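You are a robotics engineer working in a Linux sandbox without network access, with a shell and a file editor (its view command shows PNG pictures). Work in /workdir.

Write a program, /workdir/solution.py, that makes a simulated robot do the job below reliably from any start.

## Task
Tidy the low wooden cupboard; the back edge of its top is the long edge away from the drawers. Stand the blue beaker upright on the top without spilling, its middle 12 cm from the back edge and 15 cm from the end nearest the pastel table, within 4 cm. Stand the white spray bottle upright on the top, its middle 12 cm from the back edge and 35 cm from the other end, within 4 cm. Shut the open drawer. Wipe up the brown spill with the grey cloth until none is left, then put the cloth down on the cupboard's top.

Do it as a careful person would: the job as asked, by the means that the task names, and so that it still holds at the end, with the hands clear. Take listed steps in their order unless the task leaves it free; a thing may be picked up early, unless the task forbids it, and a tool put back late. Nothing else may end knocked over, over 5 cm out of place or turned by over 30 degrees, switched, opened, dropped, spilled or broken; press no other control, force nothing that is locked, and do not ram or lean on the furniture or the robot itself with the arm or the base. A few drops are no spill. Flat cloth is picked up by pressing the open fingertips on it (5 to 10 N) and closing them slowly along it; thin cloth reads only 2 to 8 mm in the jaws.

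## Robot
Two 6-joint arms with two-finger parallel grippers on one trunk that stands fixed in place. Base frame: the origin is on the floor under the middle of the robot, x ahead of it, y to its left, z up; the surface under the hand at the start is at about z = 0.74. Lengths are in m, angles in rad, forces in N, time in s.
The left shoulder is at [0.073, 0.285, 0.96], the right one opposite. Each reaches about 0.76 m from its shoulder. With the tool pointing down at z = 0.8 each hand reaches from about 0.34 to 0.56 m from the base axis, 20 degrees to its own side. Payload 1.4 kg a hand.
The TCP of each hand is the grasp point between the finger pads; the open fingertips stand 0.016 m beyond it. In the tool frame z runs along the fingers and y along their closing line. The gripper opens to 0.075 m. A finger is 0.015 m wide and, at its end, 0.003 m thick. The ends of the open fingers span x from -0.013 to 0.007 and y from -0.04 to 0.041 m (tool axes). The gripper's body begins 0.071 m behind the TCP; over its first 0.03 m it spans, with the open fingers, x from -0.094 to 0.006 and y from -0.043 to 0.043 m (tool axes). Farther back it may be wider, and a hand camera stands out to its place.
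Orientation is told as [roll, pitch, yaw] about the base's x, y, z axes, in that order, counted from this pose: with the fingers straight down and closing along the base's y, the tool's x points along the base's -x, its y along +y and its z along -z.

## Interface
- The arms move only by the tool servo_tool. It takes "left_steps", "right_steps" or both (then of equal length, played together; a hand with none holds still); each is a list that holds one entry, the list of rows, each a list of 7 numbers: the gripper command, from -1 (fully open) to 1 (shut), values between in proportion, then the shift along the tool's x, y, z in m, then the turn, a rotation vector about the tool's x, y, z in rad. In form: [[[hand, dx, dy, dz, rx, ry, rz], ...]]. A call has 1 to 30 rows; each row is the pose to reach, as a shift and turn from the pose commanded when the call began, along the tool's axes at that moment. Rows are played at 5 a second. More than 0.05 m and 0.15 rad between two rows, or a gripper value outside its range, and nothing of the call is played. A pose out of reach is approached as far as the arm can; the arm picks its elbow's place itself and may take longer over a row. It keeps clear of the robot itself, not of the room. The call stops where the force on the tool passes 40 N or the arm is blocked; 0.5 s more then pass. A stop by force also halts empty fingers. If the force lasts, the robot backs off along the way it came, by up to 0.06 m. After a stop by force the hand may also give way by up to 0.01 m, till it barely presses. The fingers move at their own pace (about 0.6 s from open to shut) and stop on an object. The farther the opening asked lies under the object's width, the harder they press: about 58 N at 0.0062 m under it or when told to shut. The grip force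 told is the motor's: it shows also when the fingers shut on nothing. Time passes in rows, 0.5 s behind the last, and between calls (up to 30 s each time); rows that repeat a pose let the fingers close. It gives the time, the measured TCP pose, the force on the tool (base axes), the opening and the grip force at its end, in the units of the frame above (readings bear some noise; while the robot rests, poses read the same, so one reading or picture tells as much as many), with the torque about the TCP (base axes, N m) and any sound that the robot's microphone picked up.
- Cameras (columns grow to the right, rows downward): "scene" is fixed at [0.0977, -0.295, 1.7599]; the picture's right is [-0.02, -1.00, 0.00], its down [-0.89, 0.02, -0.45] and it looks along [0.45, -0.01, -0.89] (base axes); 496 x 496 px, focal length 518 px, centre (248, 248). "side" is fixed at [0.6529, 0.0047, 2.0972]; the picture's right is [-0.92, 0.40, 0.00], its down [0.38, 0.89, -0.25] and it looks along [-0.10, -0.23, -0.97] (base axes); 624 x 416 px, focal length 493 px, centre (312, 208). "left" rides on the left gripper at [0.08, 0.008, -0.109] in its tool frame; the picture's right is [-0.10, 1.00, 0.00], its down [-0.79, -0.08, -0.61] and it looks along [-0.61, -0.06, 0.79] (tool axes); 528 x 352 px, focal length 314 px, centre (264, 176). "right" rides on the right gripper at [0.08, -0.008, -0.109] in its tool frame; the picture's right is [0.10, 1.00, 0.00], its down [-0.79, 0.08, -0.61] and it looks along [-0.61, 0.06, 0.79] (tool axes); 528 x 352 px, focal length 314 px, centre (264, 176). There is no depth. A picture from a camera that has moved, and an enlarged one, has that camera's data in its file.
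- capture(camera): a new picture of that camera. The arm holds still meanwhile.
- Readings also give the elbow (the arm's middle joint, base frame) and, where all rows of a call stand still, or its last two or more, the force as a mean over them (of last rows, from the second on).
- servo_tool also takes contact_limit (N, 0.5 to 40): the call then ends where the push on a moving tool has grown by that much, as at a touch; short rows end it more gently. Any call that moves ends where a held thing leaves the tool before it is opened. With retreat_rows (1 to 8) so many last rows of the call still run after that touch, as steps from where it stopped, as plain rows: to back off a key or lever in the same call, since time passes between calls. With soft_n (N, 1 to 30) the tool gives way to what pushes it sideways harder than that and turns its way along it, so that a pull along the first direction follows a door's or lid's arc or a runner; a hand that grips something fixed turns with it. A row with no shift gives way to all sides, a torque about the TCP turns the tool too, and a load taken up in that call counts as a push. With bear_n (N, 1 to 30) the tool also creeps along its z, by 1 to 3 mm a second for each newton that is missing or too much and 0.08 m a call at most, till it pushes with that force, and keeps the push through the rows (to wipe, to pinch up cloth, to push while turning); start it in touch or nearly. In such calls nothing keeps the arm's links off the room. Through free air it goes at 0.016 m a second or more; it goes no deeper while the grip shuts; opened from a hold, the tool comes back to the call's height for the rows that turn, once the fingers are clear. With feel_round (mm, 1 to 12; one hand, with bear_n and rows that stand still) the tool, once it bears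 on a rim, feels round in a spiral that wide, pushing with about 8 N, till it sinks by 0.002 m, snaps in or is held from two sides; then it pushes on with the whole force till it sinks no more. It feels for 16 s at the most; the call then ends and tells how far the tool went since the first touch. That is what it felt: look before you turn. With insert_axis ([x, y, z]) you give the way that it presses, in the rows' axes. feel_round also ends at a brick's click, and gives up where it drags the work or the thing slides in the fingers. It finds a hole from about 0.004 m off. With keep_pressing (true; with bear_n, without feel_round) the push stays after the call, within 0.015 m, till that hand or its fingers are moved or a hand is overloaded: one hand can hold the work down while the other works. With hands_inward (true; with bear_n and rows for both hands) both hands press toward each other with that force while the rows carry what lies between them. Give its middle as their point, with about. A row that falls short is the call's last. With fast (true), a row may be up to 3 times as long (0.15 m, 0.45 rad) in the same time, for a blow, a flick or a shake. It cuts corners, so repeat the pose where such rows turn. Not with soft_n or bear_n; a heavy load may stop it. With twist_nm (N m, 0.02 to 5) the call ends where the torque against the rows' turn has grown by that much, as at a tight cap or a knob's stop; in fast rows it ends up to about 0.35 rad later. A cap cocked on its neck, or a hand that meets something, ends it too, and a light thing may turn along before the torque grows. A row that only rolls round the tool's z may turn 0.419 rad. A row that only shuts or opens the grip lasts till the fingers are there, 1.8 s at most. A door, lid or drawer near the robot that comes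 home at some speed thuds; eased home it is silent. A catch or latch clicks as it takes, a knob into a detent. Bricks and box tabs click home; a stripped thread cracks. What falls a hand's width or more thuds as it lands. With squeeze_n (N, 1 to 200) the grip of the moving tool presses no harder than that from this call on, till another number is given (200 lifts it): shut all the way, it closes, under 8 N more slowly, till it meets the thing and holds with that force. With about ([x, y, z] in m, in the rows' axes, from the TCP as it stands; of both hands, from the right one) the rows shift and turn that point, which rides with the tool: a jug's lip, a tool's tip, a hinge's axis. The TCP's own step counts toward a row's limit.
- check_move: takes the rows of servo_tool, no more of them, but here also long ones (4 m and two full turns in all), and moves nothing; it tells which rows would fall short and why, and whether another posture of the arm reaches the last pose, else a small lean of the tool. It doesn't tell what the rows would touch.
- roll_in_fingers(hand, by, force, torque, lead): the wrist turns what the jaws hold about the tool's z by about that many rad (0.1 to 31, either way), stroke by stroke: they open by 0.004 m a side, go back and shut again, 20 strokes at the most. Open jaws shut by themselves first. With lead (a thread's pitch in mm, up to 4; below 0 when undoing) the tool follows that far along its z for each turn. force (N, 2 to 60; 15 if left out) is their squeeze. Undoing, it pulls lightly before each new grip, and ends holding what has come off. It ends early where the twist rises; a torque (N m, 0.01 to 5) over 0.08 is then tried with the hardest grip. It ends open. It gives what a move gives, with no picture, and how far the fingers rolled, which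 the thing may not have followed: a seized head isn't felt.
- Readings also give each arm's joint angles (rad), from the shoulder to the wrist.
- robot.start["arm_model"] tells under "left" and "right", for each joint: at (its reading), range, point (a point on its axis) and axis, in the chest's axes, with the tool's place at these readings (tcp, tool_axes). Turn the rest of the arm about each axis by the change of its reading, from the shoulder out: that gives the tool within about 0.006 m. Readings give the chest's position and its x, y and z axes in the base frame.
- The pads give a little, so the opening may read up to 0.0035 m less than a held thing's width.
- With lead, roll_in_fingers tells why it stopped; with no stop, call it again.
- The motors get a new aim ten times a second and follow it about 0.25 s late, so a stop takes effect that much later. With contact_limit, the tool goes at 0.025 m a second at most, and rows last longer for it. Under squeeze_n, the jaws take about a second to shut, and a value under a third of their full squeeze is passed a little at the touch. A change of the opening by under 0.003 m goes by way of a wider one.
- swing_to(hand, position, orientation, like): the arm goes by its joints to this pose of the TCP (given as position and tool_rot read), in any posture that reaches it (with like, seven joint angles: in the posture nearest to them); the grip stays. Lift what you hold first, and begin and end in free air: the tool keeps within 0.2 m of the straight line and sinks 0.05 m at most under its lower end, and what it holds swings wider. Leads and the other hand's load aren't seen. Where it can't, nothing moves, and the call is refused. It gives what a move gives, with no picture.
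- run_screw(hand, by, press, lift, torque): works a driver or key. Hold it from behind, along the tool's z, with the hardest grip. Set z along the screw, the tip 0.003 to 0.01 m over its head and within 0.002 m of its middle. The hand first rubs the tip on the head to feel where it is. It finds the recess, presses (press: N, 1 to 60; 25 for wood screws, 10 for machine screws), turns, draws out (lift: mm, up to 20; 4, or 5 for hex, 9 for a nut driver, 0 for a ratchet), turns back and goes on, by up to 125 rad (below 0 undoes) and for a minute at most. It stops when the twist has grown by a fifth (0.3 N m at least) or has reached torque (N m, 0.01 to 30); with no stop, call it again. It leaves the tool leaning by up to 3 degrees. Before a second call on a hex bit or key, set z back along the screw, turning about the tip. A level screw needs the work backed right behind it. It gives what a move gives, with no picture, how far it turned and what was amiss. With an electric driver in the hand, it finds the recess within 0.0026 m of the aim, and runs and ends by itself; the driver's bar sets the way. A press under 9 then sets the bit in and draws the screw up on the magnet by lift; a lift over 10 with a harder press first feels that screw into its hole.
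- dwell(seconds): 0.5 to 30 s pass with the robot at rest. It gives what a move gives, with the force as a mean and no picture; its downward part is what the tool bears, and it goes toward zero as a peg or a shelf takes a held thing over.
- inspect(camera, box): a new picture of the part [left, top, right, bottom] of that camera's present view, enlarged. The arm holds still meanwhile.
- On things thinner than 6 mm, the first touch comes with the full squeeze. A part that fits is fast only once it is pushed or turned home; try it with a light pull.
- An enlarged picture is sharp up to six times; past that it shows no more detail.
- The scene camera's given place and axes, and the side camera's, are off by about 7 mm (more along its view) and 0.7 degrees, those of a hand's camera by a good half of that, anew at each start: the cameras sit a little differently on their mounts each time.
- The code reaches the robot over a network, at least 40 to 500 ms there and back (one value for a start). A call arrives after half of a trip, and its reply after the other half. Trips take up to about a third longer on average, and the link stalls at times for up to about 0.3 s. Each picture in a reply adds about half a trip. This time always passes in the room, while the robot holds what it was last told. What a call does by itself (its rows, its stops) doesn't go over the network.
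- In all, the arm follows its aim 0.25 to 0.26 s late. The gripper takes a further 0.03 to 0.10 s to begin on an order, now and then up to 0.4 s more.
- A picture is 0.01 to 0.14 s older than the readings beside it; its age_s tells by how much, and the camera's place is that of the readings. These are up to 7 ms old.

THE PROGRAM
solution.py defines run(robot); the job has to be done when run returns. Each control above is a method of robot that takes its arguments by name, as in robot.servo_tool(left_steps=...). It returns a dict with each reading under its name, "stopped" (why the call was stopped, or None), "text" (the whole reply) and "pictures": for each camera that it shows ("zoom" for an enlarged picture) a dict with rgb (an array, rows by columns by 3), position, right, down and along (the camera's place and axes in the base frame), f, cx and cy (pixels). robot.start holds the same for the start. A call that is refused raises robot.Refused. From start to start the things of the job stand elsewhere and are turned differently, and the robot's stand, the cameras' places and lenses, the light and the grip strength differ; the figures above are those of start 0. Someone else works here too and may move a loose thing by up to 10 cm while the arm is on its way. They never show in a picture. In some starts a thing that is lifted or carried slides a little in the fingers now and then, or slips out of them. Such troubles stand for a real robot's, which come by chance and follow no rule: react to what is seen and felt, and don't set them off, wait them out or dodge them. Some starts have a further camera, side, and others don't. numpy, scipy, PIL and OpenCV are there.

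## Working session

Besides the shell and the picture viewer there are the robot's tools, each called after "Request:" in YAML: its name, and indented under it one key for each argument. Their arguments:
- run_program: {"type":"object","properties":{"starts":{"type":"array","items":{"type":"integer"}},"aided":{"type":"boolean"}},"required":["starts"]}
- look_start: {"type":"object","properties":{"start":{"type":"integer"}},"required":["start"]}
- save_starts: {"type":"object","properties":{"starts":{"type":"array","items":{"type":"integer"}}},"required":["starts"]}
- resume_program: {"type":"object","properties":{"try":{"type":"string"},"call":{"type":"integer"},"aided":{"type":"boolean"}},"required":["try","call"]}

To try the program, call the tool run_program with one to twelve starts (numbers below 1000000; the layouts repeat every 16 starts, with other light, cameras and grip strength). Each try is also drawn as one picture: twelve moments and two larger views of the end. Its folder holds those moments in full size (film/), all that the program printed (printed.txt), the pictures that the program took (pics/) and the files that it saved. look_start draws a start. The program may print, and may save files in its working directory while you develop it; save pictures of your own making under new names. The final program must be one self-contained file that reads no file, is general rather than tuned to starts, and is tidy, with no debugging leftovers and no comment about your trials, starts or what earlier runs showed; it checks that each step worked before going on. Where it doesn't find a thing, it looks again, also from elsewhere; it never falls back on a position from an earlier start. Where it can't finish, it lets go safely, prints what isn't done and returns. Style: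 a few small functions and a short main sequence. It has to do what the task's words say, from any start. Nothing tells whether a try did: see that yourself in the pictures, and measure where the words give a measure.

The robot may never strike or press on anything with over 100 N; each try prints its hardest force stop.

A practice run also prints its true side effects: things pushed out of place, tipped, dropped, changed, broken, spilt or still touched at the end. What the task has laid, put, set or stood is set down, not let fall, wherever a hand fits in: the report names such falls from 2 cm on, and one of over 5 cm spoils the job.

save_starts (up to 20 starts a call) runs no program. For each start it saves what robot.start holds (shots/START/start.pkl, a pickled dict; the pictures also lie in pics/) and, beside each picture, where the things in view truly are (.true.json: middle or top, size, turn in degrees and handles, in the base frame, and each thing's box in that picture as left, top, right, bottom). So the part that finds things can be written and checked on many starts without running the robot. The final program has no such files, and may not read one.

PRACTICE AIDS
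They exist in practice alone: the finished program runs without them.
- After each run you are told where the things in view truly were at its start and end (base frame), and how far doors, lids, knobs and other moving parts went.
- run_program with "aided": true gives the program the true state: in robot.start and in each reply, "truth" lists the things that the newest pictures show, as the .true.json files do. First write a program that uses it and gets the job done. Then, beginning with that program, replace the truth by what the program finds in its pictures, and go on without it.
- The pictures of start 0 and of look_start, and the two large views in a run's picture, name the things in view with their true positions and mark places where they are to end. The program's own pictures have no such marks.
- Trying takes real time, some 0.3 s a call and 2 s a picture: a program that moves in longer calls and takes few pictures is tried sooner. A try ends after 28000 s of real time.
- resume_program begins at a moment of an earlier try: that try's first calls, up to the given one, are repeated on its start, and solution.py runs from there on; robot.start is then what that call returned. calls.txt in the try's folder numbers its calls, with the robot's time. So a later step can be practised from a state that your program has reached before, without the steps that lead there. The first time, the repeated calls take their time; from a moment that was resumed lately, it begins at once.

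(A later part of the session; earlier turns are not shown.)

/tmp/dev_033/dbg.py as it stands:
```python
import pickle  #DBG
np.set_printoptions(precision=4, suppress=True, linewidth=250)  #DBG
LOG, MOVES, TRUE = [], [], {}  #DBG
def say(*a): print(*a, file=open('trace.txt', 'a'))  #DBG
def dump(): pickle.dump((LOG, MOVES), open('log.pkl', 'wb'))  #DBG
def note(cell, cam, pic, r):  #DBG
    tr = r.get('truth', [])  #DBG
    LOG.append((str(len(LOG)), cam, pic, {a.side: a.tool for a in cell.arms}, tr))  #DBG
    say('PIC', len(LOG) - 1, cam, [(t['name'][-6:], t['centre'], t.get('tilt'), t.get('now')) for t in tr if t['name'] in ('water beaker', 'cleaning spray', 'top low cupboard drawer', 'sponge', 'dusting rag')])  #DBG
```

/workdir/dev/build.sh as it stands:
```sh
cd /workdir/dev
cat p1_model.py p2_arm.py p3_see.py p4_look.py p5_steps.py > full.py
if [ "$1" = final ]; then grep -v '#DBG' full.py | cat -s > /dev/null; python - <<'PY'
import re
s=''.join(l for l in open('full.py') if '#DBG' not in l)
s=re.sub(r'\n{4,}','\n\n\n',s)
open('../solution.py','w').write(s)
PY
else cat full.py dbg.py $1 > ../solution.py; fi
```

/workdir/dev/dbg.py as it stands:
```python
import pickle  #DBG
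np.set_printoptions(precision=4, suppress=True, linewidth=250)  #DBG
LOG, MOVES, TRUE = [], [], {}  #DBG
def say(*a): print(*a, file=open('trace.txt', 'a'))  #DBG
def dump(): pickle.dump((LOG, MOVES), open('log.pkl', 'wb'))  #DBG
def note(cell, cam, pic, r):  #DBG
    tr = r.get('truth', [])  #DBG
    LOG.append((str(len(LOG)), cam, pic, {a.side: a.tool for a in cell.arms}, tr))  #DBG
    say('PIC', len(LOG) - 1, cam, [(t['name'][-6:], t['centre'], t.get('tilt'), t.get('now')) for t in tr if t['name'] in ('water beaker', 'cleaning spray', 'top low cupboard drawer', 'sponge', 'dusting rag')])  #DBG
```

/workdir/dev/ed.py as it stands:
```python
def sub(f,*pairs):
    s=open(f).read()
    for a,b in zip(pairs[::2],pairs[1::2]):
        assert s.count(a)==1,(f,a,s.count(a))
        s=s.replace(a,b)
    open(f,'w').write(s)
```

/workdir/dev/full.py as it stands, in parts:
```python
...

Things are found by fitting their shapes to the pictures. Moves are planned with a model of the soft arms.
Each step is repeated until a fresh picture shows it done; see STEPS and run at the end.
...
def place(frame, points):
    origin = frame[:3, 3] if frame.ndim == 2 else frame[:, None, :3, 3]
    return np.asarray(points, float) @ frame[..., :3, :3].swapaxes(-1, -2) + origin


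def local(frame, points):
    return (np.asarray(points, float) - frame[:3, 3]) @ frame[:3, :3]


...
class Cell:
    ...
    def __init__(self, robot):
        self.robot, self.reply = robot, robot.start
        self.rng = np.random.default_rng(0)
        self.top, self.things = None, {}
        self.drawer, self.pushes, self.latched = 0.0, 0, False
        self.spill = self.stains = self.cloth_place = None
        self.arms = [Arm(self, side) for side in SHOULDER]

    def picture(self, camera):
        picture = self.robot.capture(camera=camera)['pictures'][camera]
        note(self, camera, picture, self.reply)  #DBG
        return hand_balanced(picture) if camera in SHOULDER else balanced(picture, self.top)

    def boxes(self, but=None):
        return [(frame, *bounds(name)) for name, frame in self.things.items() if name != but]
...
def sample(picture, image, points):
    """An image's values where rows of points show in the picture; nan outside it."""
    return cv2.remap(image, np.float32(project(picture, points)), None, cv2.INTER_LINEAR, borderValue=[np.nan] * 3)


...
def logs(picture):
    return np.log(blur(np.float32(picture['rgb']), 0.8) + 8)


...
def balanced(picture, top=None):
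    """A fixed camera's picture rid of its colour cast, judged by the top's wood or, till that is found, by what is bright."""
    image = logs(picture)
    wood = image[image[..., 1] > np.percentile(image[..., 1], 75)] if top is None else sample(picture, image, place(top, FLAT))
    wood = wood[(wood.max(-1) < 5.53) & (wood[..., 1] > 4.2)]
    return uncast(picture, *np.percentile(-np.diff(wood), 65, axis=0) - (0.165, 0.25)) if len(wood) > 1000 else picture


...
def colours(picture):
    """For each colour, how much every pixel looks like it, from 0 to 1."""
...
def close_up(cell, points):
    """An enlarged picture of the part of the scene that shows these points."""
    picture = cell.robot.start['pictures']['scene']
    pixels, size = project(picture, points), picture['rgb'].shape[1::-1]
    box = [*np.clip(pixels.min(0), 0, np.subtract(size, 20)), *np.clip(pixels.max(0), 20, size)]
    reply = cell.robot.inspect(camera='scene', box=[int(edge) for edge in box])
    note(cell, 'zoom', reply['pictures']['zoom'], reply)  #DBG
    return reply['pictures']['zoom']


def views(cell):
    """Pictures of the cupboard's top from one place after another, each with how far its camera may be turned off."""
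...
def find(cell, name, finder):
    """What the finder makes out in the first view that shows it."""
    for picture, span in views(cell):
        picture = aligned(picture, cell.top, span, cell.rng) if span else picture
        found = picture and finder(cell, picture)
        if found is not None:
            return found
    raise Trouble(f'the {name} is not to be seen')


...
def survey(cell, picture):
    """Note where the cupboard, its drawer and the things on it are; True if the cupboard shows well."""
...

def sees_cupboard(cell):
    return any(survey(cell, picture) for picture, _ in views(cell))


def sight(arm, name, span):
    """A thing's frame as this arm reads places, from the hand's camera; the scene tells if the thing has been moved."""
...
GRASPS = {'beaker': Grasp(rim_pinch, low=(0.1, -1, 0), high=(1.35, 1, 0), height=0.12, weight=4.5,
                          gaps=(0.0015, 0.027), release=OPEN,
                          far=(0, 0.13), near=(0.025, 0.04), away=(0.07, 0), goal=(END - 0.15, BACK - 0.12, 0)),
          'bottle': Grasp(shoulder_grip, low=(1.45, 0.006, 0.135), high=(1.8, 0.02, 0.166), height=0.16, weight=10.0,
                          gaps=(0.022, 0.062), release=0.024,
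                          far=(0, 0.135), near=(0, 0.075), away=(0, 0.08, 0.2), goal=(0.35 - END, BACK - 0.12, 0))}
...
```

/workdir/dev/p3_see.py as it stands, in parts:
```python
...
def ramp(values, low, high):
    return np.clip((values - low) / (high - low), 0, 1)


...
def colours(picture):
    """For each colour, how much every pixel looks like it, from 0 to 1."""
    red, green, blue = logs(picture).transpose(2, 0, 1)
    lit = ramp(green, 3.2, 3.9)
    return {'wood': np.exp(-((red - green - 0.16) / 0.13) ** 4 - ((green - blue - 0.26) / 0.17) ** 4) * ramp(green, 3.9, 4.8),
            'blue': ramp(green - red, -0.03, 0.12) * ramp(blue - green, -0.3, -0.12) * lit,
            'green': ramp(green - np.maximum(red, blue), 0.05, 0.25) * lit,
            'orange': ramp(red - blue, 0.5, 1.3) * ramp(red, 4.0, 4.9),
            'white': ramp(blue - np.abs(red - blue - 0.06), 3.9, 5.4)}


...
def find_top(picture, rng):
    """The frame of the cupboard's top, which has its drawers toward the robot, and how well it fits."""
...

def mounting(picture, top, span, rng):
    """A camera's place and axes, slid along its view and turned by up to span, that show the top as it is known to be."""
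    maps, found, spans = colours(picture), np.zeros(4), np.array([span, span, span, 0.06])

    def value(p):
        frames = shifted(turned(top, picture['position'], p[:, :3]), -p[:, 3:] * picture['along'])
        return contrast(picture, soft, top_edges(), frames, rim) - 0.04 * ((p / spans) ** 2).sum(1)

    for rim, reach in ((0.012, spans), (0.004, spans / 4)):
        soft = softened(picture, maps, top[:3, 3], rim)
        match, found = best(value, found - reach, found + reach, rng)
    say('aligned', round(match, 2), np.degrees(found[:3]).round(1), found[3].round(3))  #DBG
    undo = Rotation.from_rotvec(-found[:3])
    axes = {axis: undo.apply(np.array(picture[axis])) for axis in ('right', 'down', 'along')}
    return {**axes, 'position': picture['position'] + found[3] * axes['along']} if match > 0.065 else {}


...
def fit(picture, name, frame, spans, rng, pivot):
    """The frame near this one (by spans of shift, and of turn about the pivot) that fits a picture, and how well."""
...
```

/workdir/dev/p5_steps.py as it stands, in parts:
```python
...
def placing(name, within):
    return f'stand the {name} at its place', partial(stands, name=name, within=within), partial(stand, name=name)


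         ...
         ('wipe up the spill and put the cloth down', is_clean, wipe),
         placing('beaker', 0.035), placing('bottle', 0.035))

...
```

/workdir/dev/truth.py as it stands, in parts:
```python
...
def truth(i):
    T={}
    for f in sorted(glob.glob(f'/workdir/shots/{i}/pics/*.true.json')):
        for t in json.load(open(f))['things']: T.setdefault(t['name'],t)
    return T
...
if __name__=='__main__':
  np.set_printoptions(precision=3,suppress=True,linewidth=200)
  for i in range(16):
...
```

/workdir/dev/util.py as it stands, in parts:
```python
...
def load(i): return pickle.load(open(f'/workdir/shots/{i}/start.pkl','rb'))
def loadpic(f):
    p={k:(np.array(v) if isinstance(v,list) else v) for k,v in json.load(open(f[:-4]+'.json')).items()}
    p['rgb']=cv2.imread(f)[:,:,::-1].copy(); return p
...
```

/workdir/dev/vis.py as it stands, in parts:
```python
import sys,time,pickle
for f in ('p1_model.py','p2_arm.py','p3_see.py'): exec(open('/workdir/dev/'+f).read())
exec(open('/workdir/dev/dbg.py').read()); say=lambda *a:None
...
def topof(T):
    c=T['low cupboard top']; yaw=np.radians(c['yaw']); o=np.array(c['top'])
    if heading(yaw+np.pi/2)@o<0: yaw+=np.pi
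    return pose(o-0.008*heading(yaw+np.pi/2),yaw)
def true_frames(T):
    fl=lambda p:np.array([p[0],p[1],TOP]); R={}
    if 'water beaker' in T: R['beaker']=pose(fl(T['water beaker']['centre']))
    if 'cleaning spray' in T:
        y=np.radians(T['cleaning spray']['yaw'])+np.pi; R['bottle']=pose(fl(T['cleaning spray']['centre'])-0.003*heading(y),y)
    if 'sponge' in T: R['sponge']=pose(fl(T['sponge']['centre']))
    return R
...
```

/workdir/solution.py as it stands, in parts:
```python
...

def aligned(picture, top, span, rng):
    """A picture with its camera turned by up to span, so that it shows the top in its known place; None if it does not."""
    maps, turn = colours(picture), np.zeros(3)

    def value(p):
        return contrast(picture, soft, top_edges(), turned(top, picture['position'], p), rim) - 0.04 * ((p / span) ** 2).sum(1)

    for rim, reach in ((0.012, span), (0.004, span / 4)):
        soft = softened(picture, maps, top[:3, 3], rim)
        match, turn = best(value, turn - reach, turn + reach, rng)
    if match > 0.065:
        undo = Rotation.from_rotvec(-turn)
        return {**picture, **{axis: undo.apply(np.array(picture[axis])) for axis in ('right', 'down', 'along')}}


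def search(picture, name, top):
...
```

View /workdir/dev/v.png

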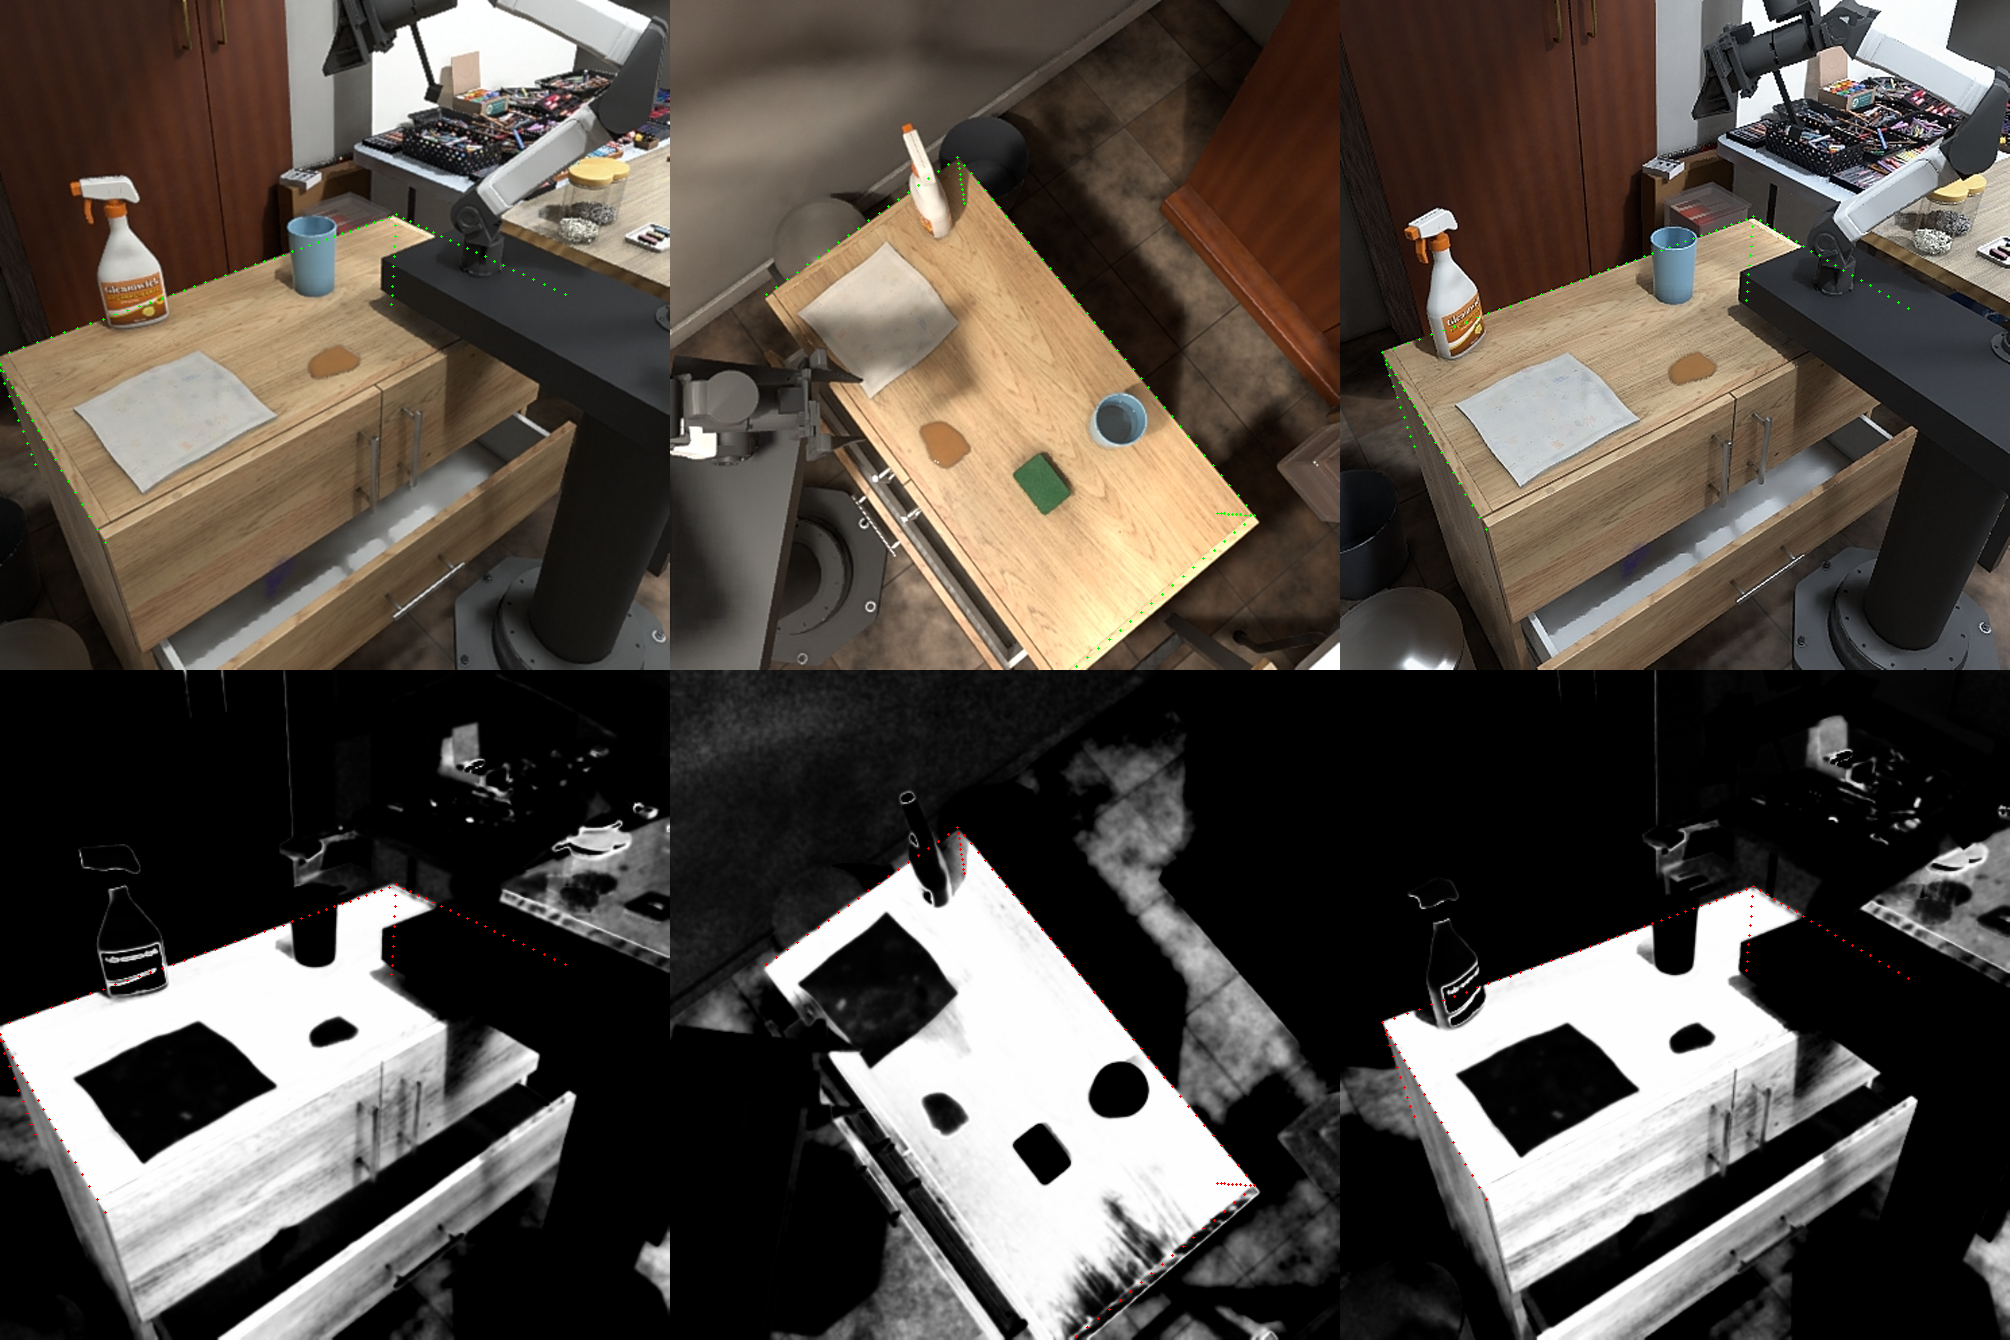

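```bash
cd /workdir/dev; export OMP_NUM_THREADS=1; cat > t_scale4.py <<'EOF'
import sys,glob,time
exec(open('full.py').read()); exec(open('dbg.py').read())
from util import loadpic,tile
say=lambda *a:None
rng=np.random.default_rng(0)
D=pickle.load(open('scale.pkl','rb')); out=[]
for i,(sc,top,th) in D.items():
    p=loadpic(sc[1]); q=balanced(p,top)
    pts=place(top,np.moveaxis(np.mgrid[0.40:0.46:0.003,-0.2:0.22:0.01,0:1][...,0],0,-1))
    v=sample(q,logs(q),pts).reshape(-1,3); raw=sample(q,np.float32(p['rgb']),pts).reshape(-1,3); w=sample(q,colours(q)['wood'],pts).ravel()
    m=v[:,1]>np.nanpercentile(v[:,1],92)
    out.append((round(float(w[m].mean()),2),i,i%16,raw[m].mean(0).round(),v[m,1].mean().round(2),(-np.diff(v[m])).mean(0).round(3)))
for o in sorted(out,key=lambda o:o[0])[:14]: print(*o)
EOF
python t_scale4.py
```

```text
0.0 420 4 [231. 231. 232.] 5.47 [-0.008  0.015]
0.0 309 5 [254. 247. 242.] 5.54 [-0.015 -0.013]
0.0 310 6 [233. 242. 246.] 5.52 [0.013 0.023]
0.0 411 11 [248. 244. 239.] 5.53 [-0.011 -0.013]
0.0 412 12 [219. 226. 230.] 5.45 [-0.018 -0.049]
0.01 169 9 [254. 251. 194.] 5.55 [-0.028  0.195]
0.03 308 4 [255. 255. 255.] 5.57 [0.019 0.052]
0.05 421 5 [249. 248. 246.] 5.54 [0.006 0.013]
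0.06 190 14 [255. 255. 255.] 5.57 [0.041 0.056]
0.2 173 13 [211. 201. 188.] 5.32 [-0.008  0.007]
0.45 1047 7 [241. 240. 212.] 5.51 [0.046 0.146]
0.64 2023 7 [255. 254. 231.] 5.57 [0.059 0.174]
0.71 414 14 [252. 231. 197.] 5.46 [0.076 0.158]
0.8 312 8 [229. 205. 175.] 5.35 [0.096 0.164]
```

```bash
cd /workdir/dev; export OMP_NUM_THREADS=1; python - <<'EOF'
from ed import sub
sub('p3_see.py','''    lit = ramp(green, 3.2, 3.9)
    return {'wood': np.exp(-((red - green - 0.16) / 0.13) ** 4 - ((green - blue - 0.26) / 0.17) ** 4) * ramp(green, 3.9, 4.8),
''','''    lit = ramp(green, 3.2, 3.9)
    warm = red - green + 0.12 * ramp(green, 5.4, 5.55)    # in glare, red is the first to be cut off
    return {'wood': np.exp(-((warm - 0.16) / 0.13) ** 4 - ((green - blue - 0.26) / 0.17) ** 4) * ramp(green, 3.9, 4.8),
''')
sub('p2_arm.py','''        self.top, self.things = None, {}
''','''        self.top, self.things = None, {}
        self.scene_mounting = {}              # the scene camera's place and axes, corrected by how the top shows
''')
sub('p2_arm.py','''        note(self, camera, picture, self.reply)  #DBG
''','''        note(self, camera, picture, self.reply)  #DBG
        if camera == 'scene':
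            picture = {**picture, **self.scene_mounting}
''')
sub('p4_look.py','''    return reply['pictures']['zoom']
''','''    return {**reply['pictures']['zoom'], **cell.scene_mounting}
''')
sub('p4_look.py','''        picture = aligned(picture, cell.top, span, cell.rng) if span else picture
        found = picture and finder(cell, picture)
        if found is not None:
''','''        correction = mounting(picture, cell.top, span, cell.rng) if span else {}
        found = finder(cell, {**picture, **correction}) if correction or not span else None
        if found is not None:
''')
sub('p4_look.py','''def sees_cupboard(cell):
    return any(survey(cell, picture) for picture, _ in views(cell))
''','''def sees_cupboard(cell):
    seen = any(survey(cell, picture) for picture, _ in views(cell))
    cell.scene_mounting = mounting(cell.picture('scene'), cell.top, 0.025, cell.rng)
    return seen
''')
EOF
bash build.sh
cat > t_scale5.py <<'EOF'
import sys,glob,time
exec(open('full.py').read()); exec(open('dbg.py').read())
from util import loadpic,tile,load
from truth import truth
src=open('vis.py').read(); exec(src[src.index('np.set_print'):])
S=[]
say=lambda *a:S.append(a) if a[0]=='aligned' else None
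rng=np.random.default_rng(0)
E=[]
if sys.argv[1]=='runs': items=[(i,loadpic(v[0][1])) for i,v in pickle.load(open('scale.pkl','rb')).items()]
else: items=[(int(f.split('/')[-1]),load(f.split('/')[-1])['pictures']['scene']) for f in sorted(glob.glob('/workdir/shots/*'))]
for i,p in items:
    top,m=find_top(balanced(p),rng); q0=balanced(p,top); q={**q0,**mounting(q0,top,0.025,rng)}
    T=truth(i%16); tt=topof(T); tf=true_frames(T); e=[]
    for n in GRASPS:
        g=top@np.linalg.inv(tt)@tf[n]
        fs=[fit(pic,n,g,(0.025,0.025,0,0,0,0.3),rng,g[:3,3])[0] for pic in (q0,q)]
        e.append([1000*(local(top,f[:3,3])-local(tt,tf[n][:3,3]))[:2] for f in fs])
    e=np.array(e); E.append(e)
    if np.abs(e).max()>7.5: print(i,i%16,round(m,2),*S[-1][1:],'| rel',e[:,0].round().ravel(),'->',e[:,1].round().ravel(),flush=True)
E=np.array(E); print(len(E),'median',np.median(E,0).round(1).reshape(2,-1),'sd',E.std(0).round(1).reshape(2,-1),'max',np.linalg.norm(E,axis=-1).max(0).round())
EOF
time python t_scale5.py runs
```

```text
208 0 0.37 0.39 [-0.1  0.3 -0.1] 0.02 | rel [11.  5.  3.  4.] -> [1. 5. 3. 3.]
416 0 0.41 0.46 [-0.2  0.1 -0.1] -0.015 | rel [ 5.  5. 13.  3.] -> [3. 5. 4. 4.]
305 1 0.43 0.45 [0.  0.1 0.2] 0.009 | rel [-4.  3. -9. -0.] -> [-2.  3. -2. -1.]
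306 2 0.43 0.43 [ 0.1 -0.  -0. ] 0.008 | rel [-3.  1. -8.  1.] -> [-4.  2. -5.  0.]
163 3 0.48 0.53 [ 0.1 -0.3  0. ] -0.014 | rel [-10.   2.  -1.  -1.] -> [-2.  2. -0.  1.]
2035 3 0.34 0.4 [ 0.3 -0.1  0.4] 0.024 | rel [ -8.  -1. -17.   1.] -> [-2. -1. -2. -4.]
2037 5 0.25 0.23 [0.2 0.4 0. ] 0.011 | rel [-0.  9. -7. -6.] -> [ -9.   6.  -8. -10.]
1047 7 0.46 0.43 [0.2 0.5 0. ] 0.018 | rel [ -5.   3. -16.   3.] -> [-2.  5.  4.  4.]
185 9 0.59 0.53 [-0.  -0.1 -0. ] -0.005 | rel [-3.  3.  8.  2.] -> [-3.  3.  2.  2.]
2009 9 0.38 0.38 [0.1 0.2 0.1] 0.014 | rel [ -4.   4. -12.   2.] -> [-1.  4.  2.  0.]
10 10 0.36 0.41 [-0.2  0.  -0.1] -0.013 | rel [ 2.  0.  8. -2.] -> [-1.  2.  4.  1.]
138 10 0.4 0.44 [ 0.2 -0.1  0.1] 0.013 | rel [-5.  3. -9. -0.] -> [-2.  3. -2. -2.]
191 15 0.33 0.4 [ 0.2 -0.3  0.2] 0.021 | rel [ -8.   2. -14.  -1.] -> [-2.  0.  1. -4.]
415 15 0.38 0.4 [ 0.2  0.4 -0.2] 0.026 | rel [14.  2.  3. -5.] -> [ 1. -0.  0. -9.]
54 median [[-0.1  3.4  0.1  3.4]
 [ 0.6  0.8  1.4  0.5]] sd [[4.1 1.8 2.5 1.8]
 [5.9 2.4 2.7 3.2]] max [[14. 11.]
 [17. 13.]]
real	4m43.302s
user	3m37.861s
sys	0m4.406s
```

```bash
cd /workdir/dev; export OMP_NUM_THREADS=1; time python t_scale5.py shots
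```

```text
1033 9 0.47 0.46 [0.1 0.2 0.1] 0.012 | rel [-2.  3. -9.  1.] -> [-1.  3.  2.  0.]
1047 7 0.45 0.43 [ 0.2  0.5 -0. ] 0.018 | rel [ -5.   3. -16.   3.] -> [-2.  5.  3.  4.]
1048 8 0.33 0.29 [ 0.1 -0.2  0. ] -0.02 | rel [-8.  3.  2.  0.] -> [-3.  3. -1. -0.]
1081 9 0.3 0.26 [-0.2 -0.3 -0.1] -0.019 | rel [-1.  4. -2.  1.] -> [ -5.   4. -18.   4.]
1129 9 0.45 0.4 [-0. -0. -0.] -0.007 | rel [ 1.  4. 10.  1.] -> [2. 4. 6. 1.]
17 1 0.47 0.46 [-0.1 -0.1 -0. ] -0.01 | rel [ 1.  5. 10.  0.] -> [-0.  5.  3.  1.]
185 9 0.59 0.53 [-0.  -0.1 -0. ] -0.005 | rel [-3.  3.  8.  2.] -> [-3.  3.  1.  2.]
2009 9 0.35 0.32 [0.1 0.2 0.1] 0.012 | rel [ -4.   4. -12.   2.] -> [-1.  4.  0. -0.]
2014 14 0.3 0.27 [ 0.2  0.2 -0.1] 0.025 | rel [10.  1. -1. -1.] -> [-1.  1. -1. -3.]
2015 15 0.39 0.42 [-0.   0.1 -0.1] -0.012 | rel [ 3.  4.  8. -1.] -> [0. 5. 2. 0.]
2018 2 0.36 0.41 [-0.3  0.1 -0.2] -0.017 | rel [ 1.  4. 11. -0.] -> [-1.  4.  1.  3.]
2021 5 0.36 0.37 [ 0.2  0.3 -0.3] 0.021 | rel [13. -3.  7.  2.] -> [ 2. -3.  2. -2.]
2028 12 0.31 0.29 [-0.   0.2 -0.2] 0.015 | rel [10.  6.  7.  6.] -> [4. 5. 6. 4.]
2030 14 0.37 0.39 [-0.1 -0.2  0.1] -0.013 | rel [-8.  3.  2.  1.] -> [-0.  3.  1.  1.]
2035 3 0.33 0.4 [ 0.3 -0.1  0.3] 0.023 | rel [ -7.  -1. -17.   1.] -> [-2. -1. -2. -3.]
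2037 5 0.25 0.22 [ 0.2  0.4 -0. ] 0.012 | rel [-2.  8. -7. -6.] -> [-11.   4.  -9. -11.]
25 9 0.42 0.42 [0.1 0.2 0.1] 0.012 | rel [ -4.   2. -12.  -1.] -> [-1.  3.  0. -1.]
30 14 0.3 0.31 [ 0.1  0.2 -0. ] 0.013 | rel [9. 3. 2. 1.] -> [5. 3. 4. 1.]
32 0 0.35 0.35 [ 0.  -0.2  0. ] -0.013 | rel [-8.  4. -2.  2.] -> [-2.  4. -3.  3.]
5 5 0.35 0.36 [0.1 0.1 0. ] 0.009 | rel [8. 1. 3. 3.] -> [5. 1. 3. 2.]
96 median [[ 0.2  3.5 -0.   3.3]
 [ 1.4  0.7  1.   0.5]] sd [[4.  2.  2.5 1.8]
 [4.7 2.3 3.1 2.6]] max [[14. 12.]
 [17. 18.]]
real	4m54.063s
user	4m51.974s
sys	0m6.505s
```

```bash
cd /workdir/dev; export OMP_NUM_THREADS=1; python - <<'EOF'
from ed import sub
sub('p3_see.py','''def mounting(picture, top, span, rng):
    """A camera's place and axes, slid along its view and turned by up to span, that show the top as it is known to be."""
''','''def aligned(picture, top, span, rng):
    """A picture whose camera is slid along its view and turned by up to span till the top shows as known; else None."""
''')
sub('p3_see.py','''    undo = Rotation.from_rotvec(-found[:3])
    axes = {axis: undo.apply(np.array(picture[axis])) for axis in ('right', 'down', 'along')}
    return {**axes, 'position': picture['position'] + found[3] * axes['along']} if match > 0.065 else {}
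''','''    if match > 0.065:
        undo = Rotation.from_rotvec(-found[:3])
        axes = {axis: undo.apply(np.array(picture[axis])) for axis in ('right', 'down', 'along')}
        return {**picture, **axes, 'position': picture['position'] + found[3] * axes['along']}
''')
sub('p4_look.py','''        correction = mounting(picture, cell.top, span, cell.rng) if span else {}
        found = finder(cell, {**picture, **correction}) if correction or not span else None
''','''        picture = aligned(picture, cell.top, span, cell.rng) if span else picture
        found = picture and finder(cell, picture)
''')
sub('p4_look.py','''    seen = any(survey(cell, picture) for picture, _ in views(cell))
    cell.scene_mounting = mounting(cell.picture('scene'), cell.top, 0.025, cell.rng)
    return seen
''','''    """Survey from the first place that shows the cupboard, and correct the scene camera by the size of its top."""
    seen = any(survey(cell, picture) for picture, _ in views(cell))
    scene = aligned(cell.picture('scene'), cell.top, 0.025, cell.rng)
    if scene:
        cell.scene_mounting = {key: scene[key] for key in ('position', 'right', 'down', 'along')}
    return seen
''')
sub('p5_steps.py',"placing('beaker', 0.035), placing('bottle', 0.035))","placing('beaker', 0.032), placing('bottle', 0.032))")
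EOF
bash build.sh; python -m py_compile ../solution.py; python - <<'EOF'
import glob,re,numpy as np
for n in ('beaker','bottle'):
    v=[]
    for f in sorted(glob.glob('/workdir/runs/05[1256]*/trace.txt')+glob.glob('/workdir/runs/04[3-9]*/trace.txt')):
        L=[np.array(l[l.index('[')+1:l.index(']')].split(),float)[:2] for l in open(f) if l.startswith('OFF '+n)]
        if len(L)>1: v.append(L[1])
    v=np.array(v); d=np.linalg.norm(v,axis=1); print(n,len(v),np.median(v,0),np.sort(1000*d).round()[::-1][:24],np.median(d))
EOF
```

```text
beaker 88 [-0.00935 -0.00125] [201. 187. 125. 111.  85.  72.  30.  22.  22.  22.  21.  21.  21.  19.
  18.  18.  18.  18.  17.  16.  16.  16.  15.  15.] 0.012144285584299922
bottle 86 [ 0.00125 -0.004  ] [509. 187. 138. 131.  78.  41.  37.  28.  25.  24.  24.  23.  21.  20.
  19.  19.  18.  18.  17.  17.  16.  16.  15.  15.] 0.010231712201569106
```

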